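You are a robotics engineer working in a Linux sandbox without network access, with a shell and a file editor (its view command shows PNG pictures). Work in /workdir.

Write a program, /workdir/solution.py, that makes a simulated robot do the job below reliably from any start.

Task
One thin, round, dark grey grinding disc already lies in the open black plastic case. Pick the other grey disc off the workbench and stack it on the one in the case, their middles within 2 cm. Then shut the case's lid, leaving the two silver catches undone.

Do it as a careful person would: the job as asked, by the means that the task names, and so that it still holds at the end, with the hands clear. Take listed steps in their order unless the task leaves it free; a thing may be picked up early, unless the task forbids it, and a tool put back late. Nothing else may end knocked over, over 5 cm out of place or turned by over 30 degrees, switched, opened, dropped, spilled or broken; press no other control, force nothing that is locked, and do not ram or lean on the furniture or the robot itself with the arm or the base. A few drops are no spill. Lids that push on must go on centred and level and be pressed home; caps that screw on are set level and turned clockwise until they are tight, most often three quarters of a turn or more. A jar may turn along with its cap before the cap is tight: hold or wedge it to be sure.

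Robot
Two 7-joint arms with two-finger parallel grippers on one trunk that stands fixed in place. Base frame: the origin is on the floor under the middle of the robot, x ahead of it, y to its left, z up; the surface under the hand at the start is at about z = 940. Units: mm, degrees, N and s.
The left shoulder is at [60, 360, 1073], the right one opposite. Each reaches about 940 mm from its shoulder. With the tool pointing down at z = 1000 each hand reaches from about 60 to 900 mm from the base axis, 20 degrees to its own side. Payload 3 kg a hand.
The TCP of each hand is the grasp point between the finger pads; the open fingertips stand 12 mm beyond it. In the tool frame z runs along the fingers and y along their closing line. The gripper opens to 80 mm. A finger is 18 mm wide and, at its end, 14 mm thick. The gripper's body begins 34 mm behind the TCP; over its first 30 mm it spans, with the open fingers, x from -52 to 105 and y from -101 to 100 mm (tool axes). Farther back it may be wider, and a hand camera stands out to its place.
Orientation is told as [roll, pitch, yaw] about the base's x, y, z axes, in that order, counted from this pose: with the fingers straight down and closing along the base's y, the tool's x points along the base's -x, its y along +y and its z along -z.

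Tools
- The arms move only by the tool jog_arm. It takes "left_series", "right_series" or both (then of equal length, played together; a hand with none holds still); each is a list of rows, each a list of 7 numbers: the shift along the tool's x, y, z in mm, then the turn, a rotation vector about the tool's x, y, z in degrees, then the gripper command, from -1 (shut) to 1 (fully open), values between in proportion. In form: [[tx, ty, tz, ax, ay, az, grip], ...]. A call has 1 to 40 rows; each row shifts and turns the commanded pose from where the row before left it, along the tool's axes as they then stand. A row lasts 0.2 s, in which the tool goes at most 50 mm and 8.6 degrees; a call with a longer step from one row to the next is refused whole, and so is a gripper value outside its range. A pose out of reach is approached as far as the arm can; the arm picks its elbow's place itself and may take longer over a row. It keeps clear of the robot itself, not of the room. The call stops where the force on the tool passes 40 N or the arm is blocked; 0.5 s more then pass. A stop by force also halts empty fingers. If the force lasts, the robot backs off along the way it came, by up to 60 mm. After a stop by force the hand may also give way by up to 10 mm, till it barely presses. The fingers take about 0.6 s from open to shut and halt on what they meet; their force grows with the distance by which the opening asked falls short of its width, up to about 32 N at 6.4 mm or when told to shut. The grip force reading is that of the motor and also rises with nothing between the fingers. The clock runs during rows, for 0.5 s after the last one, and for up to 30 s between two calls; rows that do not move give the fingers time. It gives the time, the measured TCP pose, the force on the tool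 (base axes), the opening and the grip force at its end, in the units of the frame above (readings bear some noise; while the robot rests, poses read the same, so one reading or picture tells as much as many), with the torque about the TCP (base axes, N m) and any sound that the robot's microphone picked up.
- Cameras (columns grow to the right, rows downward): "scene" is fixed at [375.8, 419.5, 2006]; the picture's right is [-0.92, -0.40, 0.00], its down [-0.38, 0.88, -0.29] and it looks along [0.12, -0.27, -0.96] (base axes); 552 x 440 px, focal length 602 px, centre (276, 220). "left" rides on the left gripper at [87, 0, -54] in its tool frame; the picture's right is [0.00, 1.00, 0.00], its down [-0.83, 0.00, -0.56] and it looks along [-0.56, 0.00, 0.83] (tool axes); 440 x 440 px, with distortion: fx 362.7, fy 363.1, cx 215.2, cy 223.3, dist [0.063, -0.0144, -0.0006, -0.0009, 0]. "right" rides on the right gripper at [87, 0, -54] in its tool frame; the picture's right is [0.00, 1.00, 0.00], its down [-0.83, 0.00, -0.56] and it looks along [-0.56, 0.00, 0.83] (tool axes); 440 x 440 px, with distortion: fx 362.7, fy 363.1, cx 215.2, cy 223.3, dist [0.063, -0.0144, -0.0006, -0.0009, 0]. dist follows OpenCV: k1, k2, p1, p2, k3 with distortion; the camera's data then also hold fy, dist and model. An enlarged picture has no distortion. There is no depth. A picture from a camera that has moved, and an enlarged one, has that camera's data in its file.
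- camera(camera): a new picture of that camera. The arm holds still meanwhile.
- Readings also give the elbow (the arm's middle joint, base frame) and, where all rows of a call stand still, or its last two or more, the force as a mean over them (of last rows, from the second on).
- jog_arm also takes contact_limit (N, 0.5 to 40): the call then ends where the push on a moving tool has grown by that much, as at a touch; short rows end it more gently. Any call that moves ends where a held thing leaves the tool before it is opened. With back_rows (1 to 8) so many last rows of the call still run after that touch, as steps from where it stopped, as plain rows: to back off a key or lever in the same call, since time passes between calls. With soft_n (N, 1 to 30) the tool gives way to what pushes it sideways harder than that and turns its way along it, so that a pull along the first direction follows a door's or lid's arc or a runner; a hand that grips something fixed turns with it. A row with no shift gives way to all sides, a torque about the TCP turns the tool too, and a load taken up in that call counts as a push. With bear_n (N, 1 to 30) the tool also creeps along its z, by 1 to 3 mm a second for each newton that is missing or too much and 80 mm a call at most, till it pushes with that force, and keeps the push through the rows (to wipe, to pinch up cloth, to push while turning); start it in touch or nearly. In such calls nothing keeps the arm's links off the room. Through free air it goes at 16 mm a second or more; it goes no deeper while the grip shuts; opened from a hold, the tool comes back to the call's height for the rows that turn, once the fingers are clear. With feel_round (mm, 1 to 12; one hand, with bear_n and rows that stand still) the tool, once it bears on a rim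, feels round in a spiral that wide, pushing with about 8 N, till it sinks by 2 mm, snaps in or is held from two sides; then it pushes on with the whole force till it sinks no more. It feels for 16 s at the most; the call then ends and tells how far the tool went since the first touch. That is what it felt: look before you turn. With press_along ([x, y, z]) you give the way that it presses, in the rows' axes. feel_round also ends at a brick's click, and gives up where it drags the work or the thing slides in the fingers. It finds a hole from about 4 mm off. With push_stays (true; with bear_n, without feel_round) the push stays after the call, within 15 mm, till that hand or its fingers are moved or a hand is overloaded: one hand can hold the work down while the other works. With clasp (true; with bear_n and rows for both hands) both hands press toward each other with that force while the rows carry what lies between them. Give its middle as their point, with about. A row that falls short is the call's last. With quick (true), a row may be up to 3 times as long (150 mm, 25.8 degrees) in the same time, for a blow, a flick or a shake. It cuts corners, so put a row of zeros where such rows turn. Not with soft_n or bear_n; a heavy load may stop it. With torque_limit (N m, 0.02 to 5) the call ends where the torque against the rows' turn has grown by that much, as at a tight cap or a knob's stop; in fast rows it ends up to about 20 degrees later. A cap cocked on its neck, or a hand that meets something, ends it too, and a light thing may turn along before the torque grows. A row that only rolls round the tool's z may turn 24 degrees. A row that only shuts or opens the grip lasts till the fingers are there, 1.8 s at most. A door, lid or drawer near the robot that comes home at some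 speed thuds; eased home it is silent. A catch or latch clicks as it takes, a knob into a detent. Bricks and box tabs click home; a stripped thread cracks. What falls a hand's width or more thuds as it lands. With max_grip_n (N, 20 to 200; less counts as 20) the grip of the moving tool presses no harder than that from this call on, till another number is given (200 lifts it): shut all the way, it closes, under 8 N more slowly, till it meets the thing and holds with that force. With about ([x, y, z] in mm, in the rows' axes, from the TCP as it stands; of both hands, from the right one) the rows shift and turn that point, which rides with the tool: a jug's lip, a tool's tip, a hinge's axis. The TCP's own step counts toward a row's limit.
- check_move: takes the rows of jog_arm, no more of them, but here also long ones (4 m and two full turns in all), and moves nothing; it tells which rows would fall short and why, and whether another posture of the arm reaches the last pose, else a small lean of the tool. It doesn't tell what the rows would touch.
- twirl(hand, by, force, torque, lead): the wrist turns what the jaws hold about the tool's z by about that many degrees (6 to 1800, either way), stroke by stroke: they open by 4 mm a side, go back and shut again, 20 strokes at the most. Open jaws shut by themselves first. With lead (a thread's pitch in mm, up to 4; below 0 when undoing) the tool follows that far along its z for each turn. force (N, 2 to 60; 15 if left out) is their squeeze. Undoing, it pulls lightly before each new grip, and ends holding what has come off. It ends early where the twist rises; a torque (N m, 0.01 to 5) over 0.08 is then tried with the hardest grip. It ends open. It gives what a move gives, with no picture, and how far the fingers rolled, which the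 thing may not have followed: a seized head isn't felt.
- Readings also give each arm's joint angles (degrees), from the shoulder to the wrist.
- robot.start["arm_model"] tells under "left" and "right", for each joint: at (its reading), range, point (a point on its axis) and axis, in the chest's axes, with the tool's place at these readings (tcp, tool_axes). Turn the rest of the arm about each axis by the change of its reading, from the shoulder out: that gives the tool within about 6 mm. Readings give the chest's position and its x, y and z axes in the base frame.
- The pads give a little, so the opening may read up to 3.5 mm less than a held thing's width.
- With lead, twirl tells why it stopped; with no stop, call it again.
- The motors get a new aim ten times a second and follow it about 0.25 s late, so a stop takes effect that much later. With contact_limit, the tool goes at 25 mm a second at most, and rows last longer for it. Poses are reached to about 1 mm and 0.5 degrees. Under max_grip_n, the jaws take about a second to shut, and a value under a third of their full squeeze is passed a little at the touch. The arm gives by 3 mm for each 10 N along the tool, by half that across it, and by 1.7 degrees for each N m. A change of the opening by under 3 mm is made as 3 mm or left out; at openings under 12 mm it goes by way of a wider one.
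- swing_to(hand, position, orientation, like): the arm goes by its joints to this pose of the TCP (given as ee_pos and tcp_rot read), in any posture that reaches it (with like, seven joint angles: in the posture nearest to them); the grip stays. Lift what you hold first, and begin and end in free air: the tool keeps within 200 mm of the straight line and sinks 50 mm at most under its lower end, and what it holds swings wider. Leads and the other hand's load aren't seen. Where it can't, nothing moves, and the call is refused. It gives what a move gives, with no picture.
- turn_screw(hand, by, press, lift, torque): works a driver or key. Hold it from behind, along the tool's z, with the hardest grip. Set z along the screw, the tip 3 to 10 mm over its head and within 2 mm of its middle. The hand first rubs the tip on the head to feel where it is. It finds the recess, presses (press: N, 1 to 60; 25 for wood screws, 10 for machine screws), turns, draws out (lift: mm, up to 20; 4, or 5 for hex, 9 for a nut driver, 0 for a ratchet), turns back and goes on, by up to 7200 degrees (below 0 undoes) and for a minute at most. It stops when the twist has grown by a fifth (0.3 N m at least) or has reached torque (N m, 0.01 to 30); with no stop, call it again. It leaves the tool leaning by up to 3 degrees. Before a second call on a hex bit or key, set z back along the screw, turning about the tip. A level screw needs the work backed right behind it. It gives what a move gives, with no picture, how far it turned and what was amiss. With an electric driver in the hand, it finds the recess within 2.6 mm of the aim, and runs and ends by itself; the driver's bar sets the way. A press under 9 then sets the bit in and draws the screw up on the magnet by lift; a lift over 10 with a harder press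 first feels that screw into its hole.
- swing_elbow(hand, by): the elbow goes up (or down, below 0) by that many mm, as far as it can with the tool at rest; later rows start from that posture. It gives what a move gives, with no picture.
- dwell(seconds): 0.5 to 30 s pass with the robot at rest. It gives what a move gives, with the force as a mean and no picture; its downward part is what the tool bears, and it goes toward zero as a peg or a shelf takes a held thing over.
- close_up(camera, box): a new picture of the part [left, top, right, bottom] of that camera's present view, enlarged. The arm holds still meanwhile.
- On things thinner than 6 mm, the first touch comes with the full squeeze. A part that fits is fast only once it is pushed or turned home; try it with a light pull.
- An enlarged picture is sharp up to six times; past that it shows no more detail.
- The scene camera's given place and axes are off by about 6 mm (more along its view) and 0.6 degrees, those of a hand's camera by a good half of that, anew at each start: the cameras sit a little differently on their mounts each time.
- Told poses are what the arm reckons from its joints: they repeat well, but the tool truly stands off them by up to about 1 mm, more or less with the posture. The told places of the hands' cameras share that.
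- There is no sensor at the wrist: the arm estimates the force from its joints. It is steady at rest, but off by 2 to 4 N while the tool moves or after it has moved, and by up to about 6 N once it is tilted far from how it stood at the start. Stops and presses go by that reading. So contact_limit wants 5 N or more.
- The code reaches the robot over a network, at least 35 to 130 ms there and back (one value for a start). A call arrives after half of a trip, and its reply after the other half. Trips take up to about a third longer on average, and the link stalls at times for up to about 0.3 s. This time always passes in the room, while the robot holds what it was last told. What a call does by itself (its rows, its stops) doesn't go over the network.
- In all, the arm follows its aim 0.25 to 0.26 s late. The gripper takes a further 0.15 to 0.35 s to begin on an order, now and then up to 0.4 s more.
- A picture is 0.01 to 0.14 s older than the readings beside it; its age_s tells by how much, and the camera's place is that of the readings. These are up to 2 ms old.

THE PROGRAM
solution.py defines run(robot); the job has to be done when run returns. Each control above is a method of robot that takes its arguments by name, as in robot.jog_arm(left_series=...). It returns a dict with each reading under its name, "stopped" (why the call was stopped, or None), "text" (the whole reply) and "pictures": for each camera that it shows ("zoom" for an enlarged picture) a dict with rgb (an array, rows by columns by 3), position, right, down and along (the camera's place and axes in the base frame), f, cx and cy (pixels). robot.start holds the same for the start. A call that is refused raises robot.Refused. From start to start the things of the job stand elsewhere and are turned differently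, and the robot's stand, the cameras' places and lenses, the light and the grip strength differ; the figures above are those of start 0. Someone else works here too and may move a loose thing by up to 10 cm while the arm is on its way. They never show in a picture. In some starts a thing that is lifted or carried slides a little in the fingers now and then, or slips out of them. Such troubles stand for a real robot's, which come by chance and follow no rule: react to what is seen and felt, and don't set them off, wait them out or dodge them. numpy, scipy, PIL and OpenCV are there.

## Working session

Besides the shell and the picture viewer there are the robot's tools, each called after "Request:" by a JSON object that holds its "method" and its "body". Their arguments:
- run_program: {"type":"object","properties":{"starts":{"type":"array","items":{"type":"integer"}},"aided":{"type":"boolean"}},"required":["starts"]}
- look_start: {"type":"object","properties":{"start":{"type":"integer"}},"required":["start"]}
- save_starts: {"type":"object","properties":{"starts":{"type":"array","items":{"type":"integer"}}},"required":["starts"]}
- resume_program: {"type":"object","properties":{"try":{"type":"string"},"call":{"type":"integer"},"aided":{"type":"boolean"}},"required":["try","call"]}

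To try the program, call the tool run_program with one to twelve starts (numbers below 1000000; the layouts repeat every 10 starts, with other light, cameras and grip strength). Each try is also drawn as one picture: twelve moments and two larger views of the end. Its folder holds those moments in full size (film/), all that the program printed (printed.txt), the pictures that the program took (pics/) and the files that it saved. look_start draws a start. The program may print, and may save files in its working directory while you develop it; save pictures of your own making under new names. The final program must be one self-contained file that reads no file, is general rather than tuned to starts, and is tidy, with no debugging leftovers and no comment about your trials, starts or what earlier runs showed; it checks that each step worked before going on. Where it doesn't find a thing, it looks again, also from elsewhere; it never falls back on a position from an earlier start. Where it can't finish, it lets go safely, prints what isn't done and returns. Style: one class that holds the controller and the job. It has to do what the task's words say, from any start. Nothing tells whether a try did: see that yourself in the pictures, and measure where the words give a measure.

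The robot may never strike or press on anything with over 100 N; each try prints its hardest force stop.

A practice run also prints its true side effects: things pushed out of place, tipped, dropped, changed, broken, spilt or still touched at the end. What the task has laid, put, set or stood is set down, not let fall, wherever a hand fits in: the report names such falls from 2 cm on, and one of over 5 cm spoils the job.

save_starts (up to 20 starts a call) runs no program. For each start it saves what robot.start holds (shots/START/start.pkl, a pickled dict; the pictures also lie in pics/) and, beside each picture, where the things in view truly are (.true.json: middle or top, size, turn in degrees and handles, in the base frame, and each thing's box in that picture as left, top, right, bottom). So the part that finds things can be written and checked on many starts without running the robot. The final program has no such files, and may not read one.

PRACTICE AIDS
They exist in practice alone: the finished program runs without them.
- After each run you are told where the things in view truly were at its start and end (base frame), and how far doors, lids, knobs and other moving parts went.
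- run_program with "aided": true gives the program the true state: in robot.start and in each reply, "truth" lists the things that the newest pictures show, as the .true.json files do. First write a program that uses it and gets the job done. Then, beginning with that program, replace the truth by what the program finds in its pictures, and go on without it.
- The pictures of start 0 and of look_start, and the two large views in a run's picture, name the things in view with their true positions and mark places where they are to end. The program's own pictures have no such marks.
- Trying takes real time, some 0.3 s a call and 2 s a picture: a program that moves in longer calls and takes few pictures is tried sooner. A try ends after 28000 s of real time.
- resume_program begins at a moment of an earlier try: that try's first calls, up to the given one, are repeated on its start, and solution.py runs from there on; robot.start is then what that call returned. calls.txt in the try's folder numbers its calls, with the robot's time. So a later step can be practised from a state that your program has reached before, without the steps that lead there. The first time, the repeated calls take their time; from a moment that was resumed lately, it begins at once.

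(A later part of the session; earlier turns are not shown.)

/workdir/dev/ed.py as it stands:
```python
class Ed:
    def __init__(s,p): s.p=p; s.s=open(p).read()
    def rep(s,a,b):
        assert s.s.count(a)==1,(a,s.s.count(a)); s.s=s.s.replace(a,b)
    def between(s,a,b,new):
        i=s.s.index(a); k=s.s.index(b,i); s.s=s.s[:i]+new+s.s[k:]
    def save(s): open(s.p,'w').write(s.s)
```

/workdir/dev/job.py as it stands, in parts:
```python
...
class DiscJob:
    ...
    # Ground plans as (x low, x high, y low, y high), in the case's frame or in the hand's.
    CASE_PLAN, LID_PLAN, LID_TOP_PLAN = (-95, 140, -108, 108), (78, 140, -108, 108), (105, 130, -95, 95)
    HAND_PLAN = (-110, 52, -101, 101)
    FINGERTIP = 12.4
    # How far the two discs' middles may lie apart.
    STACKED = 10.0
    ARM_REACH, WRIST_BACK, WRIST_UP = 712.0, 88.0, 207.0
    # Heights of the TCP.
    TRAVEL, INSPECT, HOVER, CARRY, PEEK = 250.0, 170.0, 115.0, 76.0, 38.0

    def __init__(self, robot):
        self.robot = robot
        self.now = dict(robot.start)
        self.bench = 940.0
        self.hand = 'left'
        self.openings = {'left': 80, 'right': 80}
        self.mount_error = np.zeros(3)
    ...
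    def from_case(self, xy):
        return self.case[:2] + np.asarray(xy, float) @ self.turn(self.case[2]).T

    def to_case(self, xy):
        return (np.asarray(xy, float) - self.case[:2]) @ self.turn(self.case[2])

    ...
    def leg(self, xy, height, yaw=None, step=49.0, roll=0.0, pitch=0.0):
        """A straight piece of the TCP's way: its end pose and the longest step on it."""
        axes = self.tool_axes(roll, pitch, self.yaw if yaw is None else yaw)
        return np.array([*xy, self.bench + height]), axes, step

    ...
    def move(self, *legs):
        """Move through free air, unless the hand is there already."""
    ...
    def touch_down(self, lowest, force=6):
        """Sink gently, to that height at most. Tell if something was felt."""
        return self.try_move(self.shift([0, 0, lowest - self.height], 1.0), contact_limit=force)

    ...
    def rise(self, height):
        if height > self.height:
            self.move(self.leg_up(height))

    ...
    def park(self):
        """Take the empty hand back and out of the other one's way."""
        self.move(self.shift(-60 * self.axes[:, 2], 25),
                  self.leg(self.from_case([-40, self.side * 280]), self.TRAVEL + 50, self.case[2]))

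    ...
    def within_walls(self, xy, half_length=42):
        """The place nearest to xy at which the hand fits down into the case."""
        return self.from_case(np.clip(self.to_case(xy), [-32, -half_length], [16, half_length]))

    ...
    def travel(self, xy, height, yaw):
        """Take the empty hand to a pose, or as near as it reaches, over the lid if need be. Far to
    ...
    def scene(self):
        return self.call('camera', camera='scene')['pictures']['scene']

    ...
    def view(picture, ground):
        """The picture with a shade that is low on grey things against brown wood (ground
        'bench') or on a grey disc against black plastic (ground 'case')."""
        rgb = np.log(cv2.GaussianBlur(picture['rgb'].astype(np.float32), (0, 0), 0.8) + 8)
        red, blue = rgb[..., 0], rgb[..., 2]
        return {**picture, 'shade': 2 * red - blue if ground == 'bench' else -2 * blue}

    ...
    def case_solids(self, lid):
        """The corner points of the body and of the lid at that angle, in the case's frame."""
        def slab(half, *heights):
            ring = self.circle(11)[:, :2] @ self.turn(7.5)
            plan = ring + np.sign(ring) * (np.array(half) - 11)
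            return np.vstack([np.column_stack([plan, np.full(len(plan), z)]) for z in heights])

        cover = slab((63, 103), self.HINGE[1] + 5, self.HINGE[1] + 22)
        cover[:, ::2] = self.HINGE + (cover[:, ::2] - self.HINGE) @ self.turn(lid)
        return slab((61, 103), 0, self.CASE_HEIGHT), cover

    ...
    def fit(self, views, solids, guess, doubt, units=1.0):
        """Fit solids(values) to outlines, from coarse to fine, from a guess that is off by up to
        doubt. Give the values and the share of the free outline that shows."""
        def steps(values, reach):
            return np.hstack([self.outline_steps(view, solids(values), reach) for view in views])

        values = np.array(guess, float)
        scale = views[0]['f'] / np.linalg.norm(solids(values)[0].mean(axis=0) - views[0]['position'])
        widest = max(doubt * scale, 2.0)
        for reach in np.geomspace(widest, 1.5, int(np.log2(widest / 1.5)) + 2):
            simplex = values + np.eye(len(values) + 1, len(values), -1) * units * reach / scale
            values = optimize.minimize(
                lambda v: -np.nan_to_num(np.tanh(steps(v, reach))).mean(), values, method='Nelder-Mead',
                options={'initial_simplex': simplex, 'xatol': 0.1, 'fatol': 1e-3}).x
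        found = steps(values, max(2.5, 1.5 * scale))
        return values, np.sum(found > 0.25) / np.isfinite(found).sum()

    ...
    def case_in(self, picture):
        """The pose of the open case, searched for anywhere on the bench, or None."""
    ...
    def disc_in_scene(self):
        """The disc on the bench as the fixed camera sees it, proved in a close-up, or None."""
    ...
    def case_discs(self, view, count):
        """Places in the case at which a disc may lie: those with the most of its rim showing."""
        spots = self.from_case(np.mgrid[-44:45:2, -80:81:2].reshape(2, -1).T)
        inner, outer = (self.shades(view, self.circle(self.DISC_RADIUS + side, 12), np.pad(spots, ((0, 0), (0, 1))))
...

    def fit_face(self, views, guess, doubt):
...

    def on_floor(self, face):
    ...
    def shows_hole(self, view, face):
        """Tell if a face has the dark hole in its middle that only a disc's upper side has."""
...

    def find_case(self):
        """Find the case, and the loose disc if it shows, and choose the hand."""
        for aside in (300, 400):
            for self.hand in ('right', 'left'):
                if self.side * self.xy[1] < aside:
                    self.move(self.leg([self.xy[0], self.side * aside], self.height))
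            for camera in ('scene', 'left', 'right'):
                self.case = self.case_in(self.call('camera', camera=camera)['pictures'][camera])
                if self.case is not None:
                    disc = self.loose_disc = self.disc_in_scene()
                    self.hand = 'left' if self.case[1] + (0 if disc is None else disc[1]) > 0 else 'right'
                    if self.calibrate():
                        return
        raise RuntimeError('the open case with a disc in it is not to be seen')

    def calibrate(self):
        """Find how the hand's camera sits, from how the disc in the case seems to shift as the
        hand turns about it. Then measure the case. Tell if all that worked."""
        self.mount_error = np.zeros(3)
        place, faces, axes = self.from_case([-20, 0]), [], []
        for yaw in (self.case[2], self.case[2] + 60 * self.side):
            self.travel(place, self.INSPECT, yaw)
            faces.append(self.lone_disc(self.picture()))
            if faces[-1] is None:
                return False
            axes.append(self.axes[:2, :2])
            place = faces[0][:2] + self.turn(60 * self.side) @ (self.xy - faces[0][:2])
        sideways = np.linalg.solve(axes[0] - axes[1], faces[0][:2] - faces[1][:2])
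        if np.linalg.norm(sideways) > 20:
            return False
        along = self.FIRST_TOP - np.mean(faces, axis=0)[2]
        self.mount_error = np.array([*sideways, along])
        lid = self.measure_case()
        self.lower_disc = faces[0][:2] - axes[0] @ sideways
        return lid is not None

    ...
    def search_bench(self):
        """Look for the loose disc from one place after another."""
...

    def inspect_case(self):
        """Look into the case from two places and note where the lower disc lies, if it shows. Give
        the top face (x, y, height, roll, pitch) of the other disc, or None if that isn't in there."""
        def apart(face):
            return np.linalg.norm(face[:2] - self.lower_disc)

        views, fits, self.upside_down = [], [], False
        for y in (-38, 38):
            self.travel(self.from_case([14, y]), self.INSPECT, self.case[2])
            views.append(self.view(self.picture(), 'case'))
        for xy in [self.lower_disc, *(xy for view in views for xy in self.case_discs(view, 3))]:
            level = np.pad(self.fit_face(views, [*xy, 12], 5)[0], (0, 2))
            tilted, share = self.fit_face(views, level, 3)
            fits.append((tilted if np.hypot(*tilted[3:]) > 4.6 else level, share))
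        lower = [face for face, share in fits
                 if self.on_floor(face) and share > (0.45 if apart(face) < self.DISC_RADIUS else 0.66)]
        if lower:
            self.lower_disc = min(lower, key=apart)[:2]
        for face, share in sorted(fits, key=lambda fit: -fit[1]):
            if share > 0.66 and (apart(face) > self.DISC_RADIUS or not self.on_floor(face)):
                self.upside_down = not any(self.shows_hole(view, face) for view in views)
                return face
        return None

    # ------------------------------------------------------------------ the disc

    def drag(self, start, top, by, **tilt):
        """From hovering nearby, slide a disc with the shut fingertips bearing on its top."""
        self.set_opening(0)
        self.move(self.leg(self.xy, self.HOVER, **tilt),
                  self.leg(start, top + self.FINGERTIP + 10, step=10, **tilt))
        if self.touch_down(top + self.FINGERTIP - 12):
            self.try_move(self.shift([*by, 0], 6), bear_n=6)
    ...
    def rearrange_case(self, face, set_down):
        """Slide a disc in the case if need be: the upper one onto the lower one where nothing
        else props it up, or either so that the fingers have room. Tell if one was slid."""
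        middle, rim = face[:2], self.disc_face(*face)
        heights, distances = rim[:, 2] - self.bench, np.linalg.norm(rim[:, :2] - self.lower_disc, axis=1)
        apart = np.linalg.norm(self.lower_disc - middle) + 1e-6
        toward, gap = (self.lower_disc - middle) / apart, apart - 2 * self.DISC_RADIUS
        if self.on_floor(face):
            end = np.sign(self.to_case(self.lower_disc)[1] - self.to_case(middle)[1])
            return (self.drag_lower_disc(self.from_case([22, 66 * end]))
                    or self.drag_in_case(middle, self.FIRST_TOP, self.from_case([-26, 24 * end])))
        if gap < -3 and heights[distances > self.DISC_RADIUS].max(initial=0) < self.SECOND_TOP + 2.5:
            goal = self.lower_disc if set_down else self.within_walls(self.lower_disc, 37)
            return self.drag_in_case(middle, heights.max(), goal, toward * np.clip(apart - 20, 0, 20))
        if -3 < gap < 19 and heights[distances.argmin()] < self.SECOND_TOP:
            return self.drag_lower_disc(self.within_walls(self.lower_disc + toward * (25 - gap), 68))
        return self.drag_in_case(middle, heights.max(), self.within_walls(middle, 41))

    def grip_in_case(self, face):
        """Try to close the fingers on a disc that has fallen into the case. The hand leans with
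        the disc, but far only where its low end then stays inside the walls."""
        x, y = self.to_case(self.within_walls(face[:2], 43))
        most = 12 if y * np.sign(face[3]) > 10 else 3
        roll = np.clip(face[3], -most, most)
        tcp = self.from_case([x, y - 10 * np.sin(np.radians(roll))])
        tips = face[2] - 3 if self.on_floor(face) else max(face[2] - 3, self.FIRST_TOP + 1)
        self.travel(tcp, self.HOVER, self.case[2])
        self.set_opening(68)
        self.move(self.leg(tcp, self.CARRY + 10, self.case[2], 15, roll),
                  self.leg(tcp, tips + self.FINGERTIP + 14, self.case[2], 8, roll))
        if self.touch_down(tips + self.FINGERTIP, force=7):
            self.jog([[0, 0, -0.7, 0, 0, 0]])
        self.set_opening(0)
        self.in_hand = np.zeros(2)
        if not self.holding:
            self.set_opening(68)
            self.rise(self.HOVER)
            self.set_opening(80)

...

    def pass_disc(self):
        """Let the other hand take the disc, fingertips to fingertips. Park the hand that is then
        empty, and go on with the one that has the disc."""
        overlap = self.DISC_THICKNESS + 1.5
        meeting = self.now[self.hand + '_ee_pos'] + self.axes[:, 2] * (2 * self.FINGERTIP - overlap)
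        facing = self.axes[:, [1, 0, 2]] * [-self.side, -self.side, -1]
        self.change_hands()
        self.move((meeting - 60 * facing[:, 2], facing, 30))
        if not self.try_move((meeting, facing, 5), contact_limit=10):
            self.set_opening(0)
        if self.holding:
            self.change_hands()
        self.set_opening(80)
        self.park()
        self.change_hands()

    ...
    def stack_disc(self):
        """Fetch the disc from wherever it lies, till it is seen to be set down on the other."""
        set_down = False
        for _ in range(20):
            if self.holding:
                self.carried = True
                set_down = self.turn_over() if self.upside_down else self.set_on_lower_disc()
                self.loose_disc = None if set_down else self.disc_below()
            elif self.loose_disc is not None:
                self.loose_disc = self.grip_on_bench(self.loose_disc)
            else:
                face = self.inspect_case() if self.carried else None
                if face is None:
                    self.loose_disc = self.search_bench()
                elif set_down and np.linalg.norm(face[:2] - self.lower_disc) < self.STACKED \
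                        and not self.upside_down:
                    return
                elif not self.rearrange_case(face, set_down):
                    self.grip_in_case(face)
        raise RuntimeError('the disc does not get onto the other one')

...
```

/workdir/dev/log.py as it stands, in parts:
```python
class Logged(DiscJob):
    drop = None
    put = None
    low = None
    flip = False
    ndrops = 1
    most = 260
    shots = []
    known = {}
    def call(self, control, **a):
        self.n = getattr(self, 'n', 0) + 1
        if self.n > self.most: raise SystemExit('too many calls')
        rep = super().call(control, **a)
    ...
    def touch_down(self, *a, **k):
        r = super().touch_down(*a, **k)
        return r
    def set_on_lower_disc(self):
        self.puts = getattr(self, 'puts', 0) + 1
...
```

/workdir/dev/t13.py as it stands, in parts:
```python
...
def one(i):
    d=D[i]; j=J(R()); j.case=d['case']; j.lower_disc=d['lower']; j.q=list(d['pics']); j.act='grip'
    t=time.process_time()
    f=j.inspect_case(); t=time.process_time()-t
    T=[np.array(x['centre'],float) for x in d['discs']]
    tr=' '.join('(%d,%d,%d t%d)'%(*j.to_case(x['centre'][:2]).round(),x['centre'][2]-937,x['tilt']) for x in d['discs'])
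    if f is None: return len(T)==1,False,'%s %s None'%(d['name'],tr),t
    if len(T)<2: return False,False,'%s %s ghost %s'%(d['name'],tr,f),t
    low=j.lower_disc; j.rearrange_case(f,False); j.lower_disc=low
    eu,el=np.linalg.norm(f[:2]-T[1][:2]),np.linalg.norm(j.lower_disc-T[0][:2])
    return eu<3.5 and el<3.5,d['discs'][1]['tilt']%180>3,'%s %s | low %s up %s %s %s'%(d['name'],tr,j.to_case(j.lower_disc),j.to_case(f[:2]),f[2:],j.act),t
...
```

```bash
cd /workdir && python - <<'E'
import sys; sys.path.insert(0,'dev')
from ed import Ed
e=Ed('dev/job.py')
e.rep("slab((63, 103), self.HINGE","slab((63, 101.5), self.HINGE")
e.rep("found = steps(values, max(2.5, 1.5 * scale))","found = steps(values, max(2.5, 1.5 * scale, widest / 8))")
e.rep("TRAVEL, INSPECT, HOVER, CARRY, PEEK = 250.0, 170.0, 115.0, 76.0, 38.0","OVERVIEW, TRAVEL, INSPECT, HOVER, CARRY, PEEK = 300.0, 250.0, 170.0, 115.0, 76.0, 38.0")
e.rep("self.TRAVEL + 50, self.case[2]))","self.OVERVIEW, self.case[2]))")
e.between("    def find_case(self):","    def calibrate","""    def clear_view(self):
        \"\"\"Take both hands up and to their sides.\"\"\"
        for self.hand in ('right', 'left'):
            self.rise(self.OVERVIEW)
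            if self.side * self.xy[1] < 295:
                self.move(self.leg([self.xy[0], self.side * 300], self.height))

    def overviews(self):
        \"\"\"Pictures of the bench: from the fixed camera, then with a hand at one place after another.\"\"\"
        self.clear_view()
        yield self.scene()
        for y, hand in itertools.product((150, 0, 300), ('left', 'right')):
            self.clear_view()
            self.hand = hand
            self.move(self.leg([380, self.side * y], self.height, 0))
            pictures = self.picture(), self.scene()
            self.clear_view()
            yield from pictures

    def find_case(self):
        \"\"\"Find the case, and the loose disc if it shows, and choose the hand.\"\"\"
        for picture in self.overviews():
            self.case = self.case_in(picture)
            if self.case is not None:
                disc = self.loose_disc = self.disc_in_scene()
                self.hand = 'left' if self.case[1] + (0 if disc is None else disc[1]) > 0 else 'right'
                if self.calibrate():
                    return
        raise RuntimeError('the open case with a disc in it is not to be seen')

""")
e.rep("""        tips = face[2] - 3 if self.on_floor(face) else max(face[2] - 3, self.FIRST_TOP + 1)
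""","""        tips = max(face[2] - 3, self.FIRST_TOP + 1) if face[3:].any() else min(face[2] - 3, self.FIRST_TOP)
""")
e.between("    def inspect_case(self):","    # ------------------------------------------------------------------ the disc","""    def inspect_case(self, set_down):
        \"\"\"Look into the case from two places and note where the lower disc lies, if it shows. Give
        the top face (x, y, height, roll, pitch) of the other disc, or None if that isn't in there.
        Where it has just been set down, a single face that shows is its own.\"\"\"
        def apart(face):
            return np.linalg.norm(face[:2] - self.lower_disc)

        views, fits = [], []
        for y in (-38, 38):
            self.travel(self.from_case([14, y]), self.INSPECT, self.case[2])
            views.append(self.view(self.picture(), 'case'))
        for xy in [self.lower_disc, *(xy for view in views for xy in self.case_discs(view, 3))]:
            level = np.pad(self.fit_face(views, [*xy, 12], 5)[0], (0, 2))
            tilted, share = self.fit_face(views, level, 3)
            fits.append((tilted if np.hypot(*tilted[3:]) > 4.6 else level, share))
        lower = [face for face, share in fits
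                 if self.on_floor(face) and share > (0.45 if apart(face) < self.DISC_RADIUS else 0.66)]
        self.lower_disc = min(lower, key=apart)[:2] if lower else self.lower_disc
        clear = [face for face, share in sorted(fits, key=lambda fit: -fit[1]) if share > 0.66]
        upper = [face for face in clear if apart(face) > self.DISC_RADIUS or not self.on_floor(face)]
        face = next(iter(upper + clear if set_down else upper), None)
        self.upside_down = face is not None and not any(self.shows_hole(view, face) for view in views)
        return face

""")
e.rep("face = self.inspect_case() if self.carried","face = self.inspect_case(set_down) if self.carried")
e.save()
e=Ed('dev/log.py')
e.rep("""    def inspect_case(self):
        f = super().inspect_case()
""","""    def inspect_case(self, sd):
        f = super().inspect_case(sd)
        if f is not None and self.flip and self.puts > len(self.low or []) and np.linalg.norm(f[:2] - self.lower_disc) > 5: return f
""")
e.rep("""    def grip_in_case(self, face):""","""    def case_in(self, p):
        r = super().case_in(p)
        if r is None: print('no case')
        return r
    def measure_case(self):
        r = super().measure_case()
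        if r not in (0, 100, 110): print('LID', r)
        return r
    def grip_in_case(self, face):""")
e.rep("""        r = super().touch_down(*a, **k)
""","""        r = super().touch_down(*a, **k)
        if r and k.get('force') == 7: print('  touch', round(self.height, 1), 'aim', round(a[0], 1))
""")
e.save()
E
sed -i 's/j.inspect_case()/j.inspect_case(False)/' dev/t13.py
cat dev/job.py dev/log.py | sed 's/^    flip = False/    flip = True/' > solution.py
```

```text
(no output)
```

Request:
{"method": "run_program", "body": {"starts": [196,198,172], "aided": true}}

```text
start 196: the program ran to its end; ended at 101 s after 66 calls; force stops 0; side effects: none; picture: runs/035_start196/film.png
truly, at the start (base frame, mm): grinding disc middle [528.0, 480.0, 942.0], turned -103.0 degrees; grinding disc middle [495.0, 95.0, 946.0], turned 180.0 degrees; bit case lid middle [599.0, 117.0, 1054.0], turned to 110.0 degrees (shut 0.0, open 110.0); right catch of the bit case middle [408.0, 48.0, 970.0], turned to 70.0 degrees (shut 0.0, open 70.0); left catch of the bit case middle [444.0, 248.0, 970.0], turned to 70.0 degrees (shut 0.0, open 70.0); bit case middle [500.0, 135.0, 967.0], turned -100.0 degrees; brown paper middle [412.0, -80.0, 941.0], its own corners [[446.0, 23.0, 940.0], [361.0, 16.0, 940.0], [378.0, -183.0, 940.0], [463.0, -176.0, 940.0]], 100% lying open; grinding point middle [504.0, 165.0, 951.0], turned -10.0 degrees; grinding point middle [509.0, 194.0, 951.0], turned -10.0 degrees
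truly, at the end (base frame, mm): grinding disc middle [495.0, 93.0, 951.0], turned -107.0 degrees; bit case lid middle [499.0, 135.0, 1009.0], turned to -0.0 degrees (shut 0.0, open 110.0); bit case middle [500.0, 134.0, 967.0], turned -100.0 degrees; right catch of the bit case middle [408.0, 47.0, 970.0], turned to 70.0 degrees (shut 0.0, open 70.0); left catch of the bit case middle [444.0, 248.0, 970.0], turned to 70.0 degrees (shut 0.0, open 70.0); brown paper middle [412.0, -80.0, 941.0], its own corners [[446.0, 23.0, 940.0], [361.0, 16.0, 940.0], [378.0, -183.0, 940.0], [463.0, -176.0, 940.0]], 100% lying open; rag middle [571.0, -297.0, 954.0], its own corners [[580.0, -276.0, 941.0], [489.0, -247.0, 941.0], [577.0, -404.0, 941.0], [700.0, -310.0, 941.0]], 27% lying open
truly, parts that move: bit case lid turns from 0 (shut) to 110 (open) degrees: 110 at the start, -0 to 110 on the way, -0 at the end; right catch of the bit case turns from 0 (shut) to 70 (open) degrees: 70 at the start, 70 to 70 on the way, 70 at the end; left catch of the bit case turns from 0 (shut) to 70 (open) degrees: 70 at the start, 70 to 70 on the way, 70 at the end; radio volume knob turns from 0 (shut) to 270 (open) degrees: 0 at the start, 0 to 0 on the way, 0 at the end; radio tuning knob turns from 0 (shut) to 270 (open) degrees: 0 at the start, 0 to 0 on the way, 0 at the end
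no case
calib True [-3.5 -0.2 -0.3] case [498.9 132.9  -9.8] lower [494.4  93.8]
bench [-33. 342.] -> [-31. 347.] HELD [0.6 0.1] yaw -10
insp [  3.4 -40.5  13.8   0.    0. ] low [  2.1 -39.3] UPSIDE d(3,-38,6 t0) d(4,-40,11 t0)
  touch 32.4 aim 21.4
incase False 115.4 79.6
insp [  2.9 -41.   14.4   0.    0. ] low [  2.1 -39.3]  d(3,-39,6 t0) d(3,-40,11 t0)
Done: the disc is stacked and the lid is shut.

start 198: the program ran to its end; ended at 195 s after 106 calls; force stops 0; side effects: grinding disc tipped; picture: runs/035_start198/film.png
truly, at the start (base frame, mm): grinding disc middle [705.0, 423.0, 942.0], turned -4.0 degrees; grinding disc middle [445.0, 95.0, 946.0], turned 180.0 degrees; bit case lid middle [549.0, 117.0, 1054.0], turned to 110.0 degrees (shut 0.0, open 110.0); left catch of the bit case middle [394.0, 248.0, 970.0], turned to 70.0 degrees (shut 0.0, open 70.0); right catch of the bit case middle [358.0, 48.0, 970.0], turned to 70.0 degrees (shut 0.0, open 70.0); brown paper middle [362.0, -80.0, 941.0], its own corners [[396.0, 23.0, 940.0], [311.0, 16.0, 940.0], [328.0, -183.0, 940.0], [413.0, -176.0, 940.0]], 100% lying open; bit case middle [450.0, 135.0, 967.0], turned -100.0 degrees; grinding point middle [459.0, 194.0, 951.0], turned -10.0 degrees; grinding point middle [454.0, 165.0, 951.0], turned -10.0 degrees; rag middle [521.0, -297.0, 954.0], its own corners [[530.0, -276.0, 941.0], [439.0, -247.0, 941.0], [527.0, -404.0, 941.0], [650.0, -310.0, 941.0]], 27% lying open
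truly, at the end (base frame, mm): grinding disc middle [445.0, 99.0, 946.0], turned 70.0 degrees; bit case lid middle [449.0, 135.0, 1009.0], turned to -0.0 degrees (shut 0.0, open 110.0); bit case middle [450.0, 135.0, 967.0], turned -100.0 degrees; left catch of the bit case middle [394.0, 248.0, 970.0], turned to 70.0 degrees (shut 0.0, open 70.0); right catch of the bit case middle [358.0, 48.0, 970.0], turned to 70.0 degrees (shut 0.0, open 70.0); brown paper middle [362.0, -80.0, 941.0], its own corners [[396.0, 23.0, 940.0], [311.0, 16.0, 940.0], [328.0, -183.0, 940.0], [413.0, -176.0, 940.0]], 100% lying open; rag middle [521.0, -297.0, 954.0], its own corners [[530.0, -276.0, 941.0], [439.0, -247.0, 941.0], [527.0, -404.0, 941.0], [650.0, -310.0, 941.0]], 27% lying open
truly, parts that move: bit case lid turns from 0 (shut) to 110 (open) degrees: 110 at the start, -0 to 110 on the way, -0 at the end; left catch of the bit case turns from 0 (shut) to 70 (open) degrees: 70 at the start, 70 to 70 on the way, 70 at the end; right catch of the bit case turns from 0 (shut) to 70 (open) degrees: 70 at the start, 70 to 70 on the way, 70 at the end; radio volume knob turns from 0 (shut) to 270 (open) degrees: 0 at the start, 0 to 0 on the way, 0 at the end; radio tuning knob turns from 0 (shut) to 270 (open) degrees: 0 at the start, 0 to 0 on the way, 0 at the end
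calib True [-5.7 -1.1 -1.9] case [449.7 135.3 -10.4] lower [444.4  96.4]
bench [198. 332.] -> [222. 399.] 
bench [222. 399.] -> [220. 400.] HELD [-1.   0.4] yaw -10
insp [  3.7 -38.1  11.4   0.    0. ] low [  1.8 -39.3] UPSIDE d(3,-38,11 t0) d(3,-41,6 t0)
incase True 20.7 58.5
  hand right 79.6 [-20. -60.] 250 58.5 [ 35. -16.   8. 139. 128.  49.  43.]
insp [  3.  -37.5  12.1   0.    0. ] low [  1.8 -39.3] UPSIDE d(1,-40,6 t180) d(3,-38,11 t180)
incase True 21.7 58.1
  hand right 135.4 [-20. -58.] 250 58.1 [ 41. -15.   2. 139. 126.  48.  42.]
insp [  3.  -39.   12.3   0.    0. ] low [  1.8 -39.3]  d(2,-37,6 t180) d(2,-40,11 t0)
Done: the disc is stacked and the lid is shut.

start 172: the program ran to its end; ended at 215 s after 118 calls; force stops 0; side effects: grinding disc tipped; picture: runs/035_start172/film.png
truly, at the start (base frame, mm): grinding disc middle [750.0, 594.0, 942.0], turned -104.0 degrees; grinding disc middle [545.0, 145.0, 946.0], turned 180.0 degrees; bit case lid middle [649.0, 167.0, 1054.0], turned to 110.0 degrees (shut 0.0, open 110.0); right catch of the bit case middle [458.0, 98.0, 970.0], turned to 70.0 degrees (shut 0.0, open 70.0); brown paper middle [462.0, -30.0, 941.0], its own corners [[496.0, 73.0, 940.0], [411.0, 66.0, 940.0], [428.0, -133.0, 940.0], [513.0, -126.0, 940.0]], 100% lying open; bit case middle [550.0, 185.0, 967.0], turned -100.0 degrees; rag middle [621.0, -247.0, 954.0], its own corners [[630.0, -226.0, 941.0], [539.0, -197.0, 941.0], [627.0, -354.0, 941.0], [750.0, -260.0, 941.0]], 27% lying open; grinding point middle [554.0, 215.0, 951.0], turned -10.0 degrees; left catch of the bit case middle [494.0, 298.0, 970.0], turned to 70.0 degrees (shut 0.0, open 70.0); grinding point middle [559.0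, 244.0, 951.0], turned -10.0 degrees
truly, at the end (base frame, mm): grinding disc middle [546.0, 144.0, 946.0], turned 178.0 degrees; bit case lid middle [549.0, 185.0, 1009.0], turned to -0.0 degrees (shut 0.0, open 110.0); bit case middle [550.0, 184.0, 967.0], turned -100.0 degrees; right catch of the bit case middle [458.0, 97.0, 970.0], turned to 70.0 degrees (shut 0.0, open 70.0); left catch of the bit case middle [494.0, 298.0, 970.0], turned to 70.0 degrees (shut 0.0, open 70.0); brown paper middle [462.0, -30.0, 941.0], its own corners [[496.0, 73.0, 940.0], [411.0, 66.0, 940.0], [428.0, -133.0, 940.0], [513.0, -126.0, 940.0]], 100% lying open; rag middle [621.0, -247.0, 954.0], its own corners [[630.0, -226.0, 941.0], [539.0, -197.0, 941.0], [627.0, -354.0, 941.0], [750.0, -260.0, 941.0]], 27% lying open
truly, parts that move: bit case lid turns from 0 (shut) to 110 (open) degrees: 110 at the start, -0 to 110 on the way, -0 at the end; right catch of the bit case turns from 0 (shut) to 70 (open) degrees: 70 at the start, 70 to 70 on the way, 70 at the end; left catch of the bit case turns from 0 (shut) to 70 (open) degrees: 70 at the start, 70 to 70 on the way, 70 at the end; radio volume knob turns from 0 (shut) to 270 (open) degrees: 0 at the start, 0 to 0 on the way, 0 at the end; radio tuning knob turns from 0 (shut) to 270 (open) degrees: 0 at the start, 0 to 0 on the way, 0 at the end
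calib True [ 3.4 -0.7 -4.2] case [551.7 182.9 -10.3] lower [546.5 143.9]
bench [118. 436.] -> [124. 439.] 
bench [124. 439.] -> None 
search d(0,-38,6 t0) d(28,430,2 t0)
bench [ 24. 427.] -> [ 30. 428.] 
bench [ 30. 428.] -> [ 28. 428.] HELD [-1.4  0.2] yaw -10
insp [  4.2 -40.8  12.9   0.    0. ] low [  1.8 -39.3] UPSIDE d(0,-38,6 t0) d(1,-40,11 t0)
incase True 20.5 58.4
  hand right 95.5 [-21. -59.] 250 58.4 [ 33.   3.   6. 119. 121.  50.  47.]
insp [  3.6 -39.4  12.9   0.    0. ] low [  1.8 -39.3] UPSIDE d(1,-38,11 t180) d(1,-38,6 t180)
incase True 21.3 58.1
  hand right 153.3 [-23. -60.] 249 58.1 [ 44.   3.  -5. 120. 122.  50.  46.]
insp [  4.  -39.1  13.    0.    0. ] low [  1.8 -39.3]  d(1,-38,11 t0) d(1,-39,6 t180)
Done: the disc is stacked and the lid is shut.
```

```bash
cd /workdir && python - <<'E'
import sys; sys.path.insert(0,'dev')
from ed import Ed
e=Ed('dev/job.py')
e.rep("""        tips = max(face[2] - 3, self.FIRST_TOP + 1) if face[3:].any() else min(face[2] - 3, self.FIRST_TOP)
""","""        tips = face[2] - 3 if self.on_floor(face) else max(face[2] - 3.5, self.FIRST_TOP + 1)
""")
e.rep("""            goal = self.lower_disc if set_down else self.within_walls(self.lower_disc, 37)
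""","""            inward = np.clip(abs(self.to_case(self.lower_disc)[1]) - 11, 0, 37)
            goal = self.lower_disc if set_down else self.within_walls(self.lower_disc, inward)
""")
e.rep("""        \"\"\"Slide a disc in the case if need be: the upper one onto the lower one where nothing
        else props it up, or either so that the fingers have room. Tell if one was slid.\"\"\"""","""        \"\"\"Slide a disc in the case if need be: the upper one onto the lower one where nothing else
        props it up (a little off its middle, if it is still to be gripped), or either so that the
        fingers have room. Tell if one was slid.\"\"\"""")
e.rep("""                if face is None:
                    self.loose_disc = self.search_bench()
                elif set_down and np.linalg.norm(face[:2] - self.lower_disc) < self.STACKED \\
                        and not self.upside_down:
""","""                set_down = set_down and not self.upside_down
                if face is None:
                    self.loose_disc = self.search_bench()
                elif set_down and np.linalg.norm(face[:2] - self.lower_disc) < self.STACKED:
""")
e.save()
e=Ed('dev/log.py')
e.rep("""        if f is not None and self.flip and self.puts > len(self.low or []) and np.linalg.norm(f[:2] - self.lower_disc) > 5: return f
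        if f is not None and self.flip and self.puts > len(self.low or []): self.flip, self.upside_down = False, True
""","""        if f is not None and self.flip and self.puts > len(self.low or []): self.upside_down = True
""")
e.rep("""    def case_in(self, p):""","""    def pass_disc(self):
        self.flip = False; super().pass_disc()
    def case_in(self, p):""")
e.save()
E
cat dev/job.py dev/log.py | sed 's/^    flip = False/    flip = True/' > solution.py
```

```text
(no output)
```

Request:
{"method": "run_program", "body": {"starts": [196,198,199], "aided": true}}

```text
start 196: the program crashed; ended at 362 s after 260 calls; force stops 0; side effects: grinding point tipped; grinding disc tipped; grinding disc was dropped, not set down; picture: runs/036_start196/film.png
truly, at the start (base frame, mm): grinding disc middle [528.0, 480.0, 942.0], turned -103.0 degrees; grinding disc middle [495.0, 95.0, 946.0], turned 180.0 degrees; bit case lid middle [599.0, 117.0, 1054.0], turned to 110.0 degrees (shut 0.0, open 110.0); right catch of the bit case middle [408.0, 48.0, 970.0], turned to 70.0 degrees (shut 0.0, open 70.0); left catch of the bit case middle [444.0, 248.0, 970.0], turned to 70.0 degrees (shut 0.0, open 70.0); bit case middle [500.0, 135.0, 967.0], turned -100.0 degrees; brown paper middle [412.0, -80.0, 941.0], its own corners [[446.0, 23.0, 940.0], [361.0, 16.0, 940.0], [378.0, -183.0, 940.0], [463.0, -176.0, 940.0]], 100% lying open; grinding point middle [504.0, 165.0, 951.0], turned -10.0 degrees; grinding point middle [509.0, 194.0, 951.0], turned -10.0 degrees
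truly, at the end (base frame, mm): grinding disc middle [538.0, 158.0, 974.0], turned 138.0 degrees; grinding disc middle [497.0, 98.0, 946.0], turned -179.0 degrees; bit case lid middle [599.0, 117.0, 1054.0], turned to 110.0 degrees (shut 0.0, open 110.0); brown paper middle [412.0, -80.0, 941.0], its own corners [[446.0, 23.0, 940.0], [361.0, 16.0, 940.0], [378.0, -183.0, 940.0], [463.0, -176.0, 940.0]], 100% lying open; right catch of the bit case middle [408.0, 47.0, 970.0], turned to 70.0 degrees (shut 0.0, open 70.0); grinding point middle [513.0, 215.0, 948.0], turned -12.0 degrees; left catch of the bit case middle [443.0, 247.0, 970.0], turned to 70.0 degrees (shut 0.0, open 70.0); grinding point middle [504.0, 163.0, 951.0], turned -14.0 degrees; rag middle [571.0, -297.0, 954.0], its own corners [[580.0, -276.0, 941.0], [489.0, -247.0, 941.0], [577.0, -404.0, 941.0], [700.0, -310.0, 941.0]], 27% lying open; art brush middle [1032.0, 425.0, 1066.0], turned -162.0 degrees; art brush middle [1038.0, 415.0, 1066.0], turned -130.0 degrees; bit case middle [500.0, 134.0, 967.0], turned -100.0 degrees; tape measure middle [910.0, 630.0, 973.0], turned -140.0 degrees; tall glass middle [1051.0, 432.0, 1015.0], turned 180.0 degrees; radio volume knob middle [991.0, 98.0, 996.0], turned to 0.0 degrees (shut 0.0, open 270.0); radio middle [1042.0, 150.0, 1036.0], turned -90.0 degrees
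truly, parts that move: bit case lid turns from 0 (shut) to 110 (open) degrees: 110 at the start, 110 to 110 on the way, 110 at the end; right catch of the bit case turns from 0 (shut) to 70 (open) degrees: 70 at the start, 70 to 70 on the way, 70 at the end; left catch of the bit case turns from 0 (shut) to 70 (open) degrees: 70 at the start, 70 to 70 on the way, 70 at the end; radio volume knob turns from 0 (shut) to 270 (open) degrees: 0 at the start, 0 to 0 on the way, 0 at the end; radio tuning knob turns from 0 (shut) to 270 (open) degrees: 0 at the start, 0 to 0 on the way, 0 at the end
no case
calib True [-3.4 -0.3 -0.4] case [499.1 132.7  -9.8] lower [494.4  94. ]
bench [-33. 343.] -> [-31. 347.] HELD [-0.2 -0.4] yaw -9
  t 42.5 at [-15. 162.] 76.3  the held thing left the tool; the comma
bench [-21. 236.] -> [-23. 238.] HELD [-1.5  0.5] yaw -9
insp [  3.  -42.1  14.    0.    0. ] low [  1.9 -38.9] UPSIDE d(3,-39,6 t0) d(3,-41,11 t0)
drag [  3. -42.] [-1. 14.]
insp [  2.  -28.4  13.4   0.    0. ] low [  1.9 -38.9] UPSIDE d(2,-28,11 t0) d(3,-39,6 t0)
incase True 22.4 58.0
  t 101.2 at [-21. -40.] 249.6  the held thing left the tool; the comma
insp [-23.4 -22.1  12.8  -6.3  -9.1] low [  4.7 -37.5] UPSIDE d(-24,-21,11 t10) d(3,-36,6 t0)
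drag [-13. -28.] [28. -4.]
insp [  4.1 -26.5  13.    0.    0. ] low [  4.7 -37.5] UPSIDE d(3,-26,11 t0) d(3,-36,6 t0)
incase True 23.2 58.0
  hand right 155.8 [-21. -59.] 250 58.3 [ 42.  -9.  -4. 133. 121.  52.  44.]
insp [  3.4 -38.   14.3   0.    0. ] low [  4.7 -37.5] UPSIDE d(3,-36,6 t0) d(3,-38,11 t180)
drag [  3. -38.] [ 1. 12.]
insp [  5.4 -27.   13.1   0.    0. ] low [  4.7 -37.5] UPSIDE d(4,-36,6 t0) d(5,-26,11 t180)
incase True 23.0 58.0
  t 216.0 at [-20. -38.] 243.7  the held thing left the tool; the comma
insp [-25.2 -32.8  13.2  -4.6   8. ] low [  4.1 -36.1] UPSIDE d(-28,-32,11 t171) d(4,-35,6 t0)
incase True 21.7 58.1
  hand right 247.4 [-23. -57.] 251 57.8 [ 53.  -9. -14. 132. 121.  51.  44.]
  t 256.2 at [-20. -42.] 250.0  the held thing left the tool; the comma
insp None low [  3.8 -36. ]  d(34,32,34 t90) d(4,-35,6 t0) p(0,83,8 t90 y-2)
search d(34,32,34 t90) d(4,-35,6 t0) p(0,83,8 t90 y-2)
Trying again: the loose disc is not to be seen.
insp None low [  3.7 -35. ]  d(34,33,34 t90) d(4,-34,6 t0) p(0,84,8 t90 y-2)
search d(34,33,34 t90) d(4,-34,6 t0) p(0,84,8 t90 y-2)
Trying again: the loose disc is not to be seen.
insp None low [  4.  -34.9]  d(34,32,34 t90) d(4,-34,6 t0) p(0,84,8 t90 y-2)
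search d(34,32,34 t90) d(4,-34,6 t0) p(0,84,8 t90 y-2)
too many calls

start 198: the program ran to its end; ended at 221 s after 122 calls; force stops 0; side effects: none; picture: runs/036_start198/film.png
truly, at the start (base frame, mm): grinding disc middle [705.0, 423.0, 942.0], turned -4.0 degrees; grinding disc middle [445.0, 95.0, 946.0], turned 180.0 degrees; bit case lid middle [549.0, 117.0, 1054.0], turned to 110.0 degrees (shut 0.0, open 110.0); left catch of the bit case middle [394.0, 248.0, 970.0], turned to 70.0 degrees (shut 0.0, open 70.0); right catch of the bit case middle [358.0, 48.0, 970.0], turned to 70.0 degrees (shut 0.0, open 70.0); brown paper middle [362.0, -80.0, 941.0], its own corners [[396.0, 23.0, 940.0], [311.0, 16.0, 940.0], [328.0, -183.0, 940.0], [413.0, -176.0, 940.0]], 100% lying open; bit case middle [450.0, 135.0, 967.0], turned -100.0 degrees; grinding point middle [459.0, 194.0, 951.0], turned -10.0 degrees; grinding point middle [454.0, 165.0, 951.0], turned -10.0 degrees; rag middle [521.0, -297.0, 954.0], its own corners [[530.0, -276.0, 941.0], [439.0, -247.0, 941.0], [527.0, -404.0, 941.0], [650.0, -310.0, 941.0]], 27% lying open
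truly, at the end (base frame, mm): grinding disc middle [444.0, 96.0, 951.0], turned -4.0 degrees; bit case lid middle [449.0, 135.0, 1009.0], turned to -0.0 degrees (shut 0.0, open 110.0); bit case middle [450.0, 135.0, 967.0], turned -100.0 degrees; right catch of the bit case middle [358.0, 48.0, 970.0], turned to 70.0 degrees (shut 0.0, open 70.0); left catch of the bit case middle [394.0, 248.0, 970.0], turned to 70.0 degrees (shut 0.0, open 70.0); brown paper middle [362.0, -80.0, 941.0], its own corners [[396.0, 23.0, 940.0], [311.0, 16.0, 940.0], [328.0, -183.0, 940.0], [413.0, -176.0, 940.0]], 100% lying open; rag middle [521.0, -297.0, 954.0], its own corners [[530.0, -276.0, 941.0], [439.0, -247.0, 941.0], [527.0, -404.0, 941.0], [650.0, -310.0, 941.0]], 27% lying open
truly, parts that move: bit case lid turns from 0 (shut) to 110 (open) degrees: 110 at the start, -0 to 110 on the way, -0 at the end; left catch of the bit case turns from 0 (shut) to 70 (open) degrees: 70 at the start, 70 to 70 on the way, 70 at the end; right catch of the bit case turns from 0 (shut) to 70 (open) degrees: 70 at the start, 70 to 70 on the way, 70 at the end; radio volume knob turns from 0 (shut) to 270 (open) degrees: 0 at the start, 0 to 0 on the way, 0 at the end; radio tuning knob turns from 0 (shut) to 270 (open) degrees: 0 at the start, 0 to 0 on the way, 0 at the end
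calib True [-6.3 -0.9 -2. ] case [449.5 135.1 -10.1] lower [444.   96.5]
bench [200. 331.] -> [197. 326.] HELD [-0.3  0.3] yaw -10
insp [  3.9 -37.6  12.4   0.    0. ] low [  1.3 -38.9] UPSIDE d(3,-40,6 t0) d(4,-38,11 t0)
drag [  4. -38.] [-3. 10.]
insp [  1.1 -28.2  11.6   0.    0. ] low [  1.3 -38.9] UPSIDE d(2,-29,11 t0) d(3,-40,6 t0)
incase True 22.6 58.1
  hand right 92.9 [-20. -60.] 249 58.1 [ 35. -15.   7. 139. 126.  50.  44.]
insp [ -0.1 -37.8  10.6  -4.   -3.3] low [  1.3 -38.9] UPSIDE d(0,-39,11 t180) d(3,-40,6 t0)
drag [ -0. -38.] [ 1. 10.]
insp [  1.2 -29.2  12.2   0.    0. ] low [  1.3 -38.9] UPSIDE d(2,-30,11 t180) d(3,-40,6 t0)
incase True 22.3 58.1
  hand right 162.9 [-20. -59.] 250 58.5 [ 40. -15.   4. 139. 127.  48.  42.]
insp [  0.7 -37.7  10.6  -3.8  -4. ] low [  1.3 -38.9]  d(1,-39,11 t0) d(3,-40,6 t0)
Done: the disc is stacked and the lid is shut.

start 199: the program ran to its end; ended at 368 s after 218 calls; force stops 0; side effects: grinding disc was dropped, not set down; picture: runs/036_start199/film.png
truly, at the start (base frame, mm): grinding disc middle [489.0, 652.0, 942.0], turned -89.0 degrees; grinding disc middle [445.0, 145.0, 946.0], turned 180.0 degrees; bit case lid middle [549.0, 167.0, 1054.0], turned to 110.0 degrees (shut 0.0, open 110.0); left catch of the bit case middle [394.0, 298.0, 970.0], turned to 70.0 degrees (shut 0.0, open 70.0); right catch of the bit case middle [358.0, 98.0, 970.0], turned to 70.0 degrees (shut 0.0, open 70.0); bit case middle [450.0, 185.0, 967.0], turned -100.0 degrees; brown paper middle [362.0, -30.0, 941.0], its own corners [[396.0, 73.0, 940.0], [311.0, 66.0, 940.0], [328.0, -133.0, 940.0], [413.0, -126.0, 940.0]], 100% lying open; grinding point middle [454.0, 215.0, 951.0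], turned -10.0 degrees; grinding point middle [459.0, 244.0, 951.0], turned -10.0 degrees; rag middle [521.0, -247.0, 954.0], its own corners [[530.0, -226.0, 941.0], [439.0, -197.0, 941.0], [527.0, -354.0, 941.0], [650.0, -260.0, 941.0]], 27% lying open
truly, at the end (base frame, mm): grinding disc middle [453.0, 153.0, 951.0], turned -90.0 degrees; bit case lid middle [449.0, 185.0, 1009.0], turned to -0.0 degrees (shut 0.0, open 110.0); bit case middle [450.0, 185.0, 967.0], turned -100.0 degrees; right catch of the bit case middle [358.0, 98.0, 970.0], turned to 70.0 degrees (shut 0.0, open 70.0); left catch of the bit case middle [394.0, 298.0, 970.0], turned to 70.0 degrees (shut 0.0, open 70.0); brown paper middle [362.0, -30.0, 941.0], its own corners [[396.0, 73.0, 940.0], [311.0, 66.0, 940.0], [328.0, -133.0, 940.0], [413.0, -126.0, 940.0]], 100% lying open; rag middle [521.0, -247.0, 954.0], its own corners [[530.0, -226.0, 941.0], [439.0, -197.0, 941.0], [527.0, -354.0, 941.0], [650.0, -260.0, 941.0]], 27% lying open
truly, parts that move: bit case lid turns from 0 (shut) to 110 (open) degrees: 110 at the start, -0 to 110 on the way, -0 at the end; left catch of the bit case turns from 0 (shut) to 70 (open) degrees: 70 at the start, 70 to 70 on the way, 70 at the end; right catch of the bit case turns from 0 (shut) to 70 (open) degrees: 70 at the start, 70 to 70 on the way, 70 at the end; radio volume knob turns from 0 (shut) to 270 (open) degrees: 0 at the start, 0 to 0 on the way, 0 at the end; radio tuning knob turns from 0 (shut) to 270 (open) degrees: 0 at the start, 0 to 0 on the way, 0 at the end
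calib True [ 6.3  1.6 -0.5] case [449.4 182.1  -9.4] lower [445.8 143.1]
bench [-50. 454.] -> [-37. 469.] 
bench [-37. 469.] -> [-37. 470.] HELD [-0.5  0.3] yaw -9
  t 42.3 at [  3. -39.] 54.3  the held thing left the tool; the comma
insp [  0.6 -41.9  14.8   0.    0. ] low [  2.8 -39.1] UPSIDE d(-1,-40,11 t0) d(2,-37,6 t0)
drag [  1. -42.] [ 2. 14.]
insp [  2.7 -29.1  13.3   0.    0. ] low [  2.8 -39.1] UPSIDE d(1,-27,11 t0) d(2,-29,6 t0)
incase True 22.3 58.1
  t 81.5 at [-21. -40.] 250.2  the held thing left the tool; the comma
insp [-19.9 -30.2  12.9   0.    0. ] low [  5.3 -28.6] UPSIDE d(-21,-28,11 t0) d(4,-27,6 t0)
drag [-15. -30.] [25. 13.]
insp [  4.4 -17.9  13.1   0.    0. ] low [  5.3 -28.6] UPSIDE d(3,-16,11 t0) d(4,-27,6 t0)
  touch 28.4 aim 22.4
incase False 115.5 79.9
insp [  4.4 -18.   12.9   0.    0. ] low [  5.3 -28.6] UPSIDE d(3,-16,11 t0) d(4,-27,6 t0)
  touch 28.2 aim 22.4
incase False 115.4 79.9
insp [  4.5 -17.8  13.    0.    0. ] low [  5.3 -28.6] UPSIDE d(3,-16,11 t0) d(4,-27,6 t0)
  touch 28.5 aim 22.4
incase False 115.5 79.5
insp [  4.6 -18.1  12.8   0.    0. ] low [  5.3 -28.6] UPSIDE d(3,-16,11 t0) d(4,-27,6 t0)
incase True 23.3 57.8
  hand right 192.0 [-22. -58.] 250 58.4 [ 43.  -9.   4. 132. 130.  46.  40.]
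insp [  7.7 -31.   13.6   0.    0. ] low [  5.3 -28.6] UPSIDE d(4,-27,6 t0) d(6,-28,11 t180)
drag [  8. -31.] [-2. 13.]
insp [  6.7 -18.   12.9   0.    0. ] low [  5.3 -28.6] UPSIDE d(4,-25,6 t0) d(5,-16,11 t180)
incase True 21.9 58.1
  t 253.9 at [ -0. -24.] 148.9  the held thing left the tool; the comma
insp [ 17.6 -14.3  12.9   0.    0. ] low [  7.1 -28.6] UPSIDE d(16,-13,11 t180) d(5,-27,6 t0)
drag [ 16. -14.] [-10.  -3.]
insp [  7.8 -17.9  13.4   0.    0. ] low [  7.1 -28.6] UPSIDE d(5,-27,6 t0) d(6,-16,11 t180)
incase True 22.8 58.1
  hand right 306.5 [-20. -58.] 250 58.4 [ 54.  -9.  -6. 132. 129.  45.  40.]
insp [  9.7 -29.9  13.8   0.    0. ] low [  7.1 -28.6]  d(5,-26,6 t0) d(8,-28,11 t0)
Done: the disc is stacked and the lid is shut.
```

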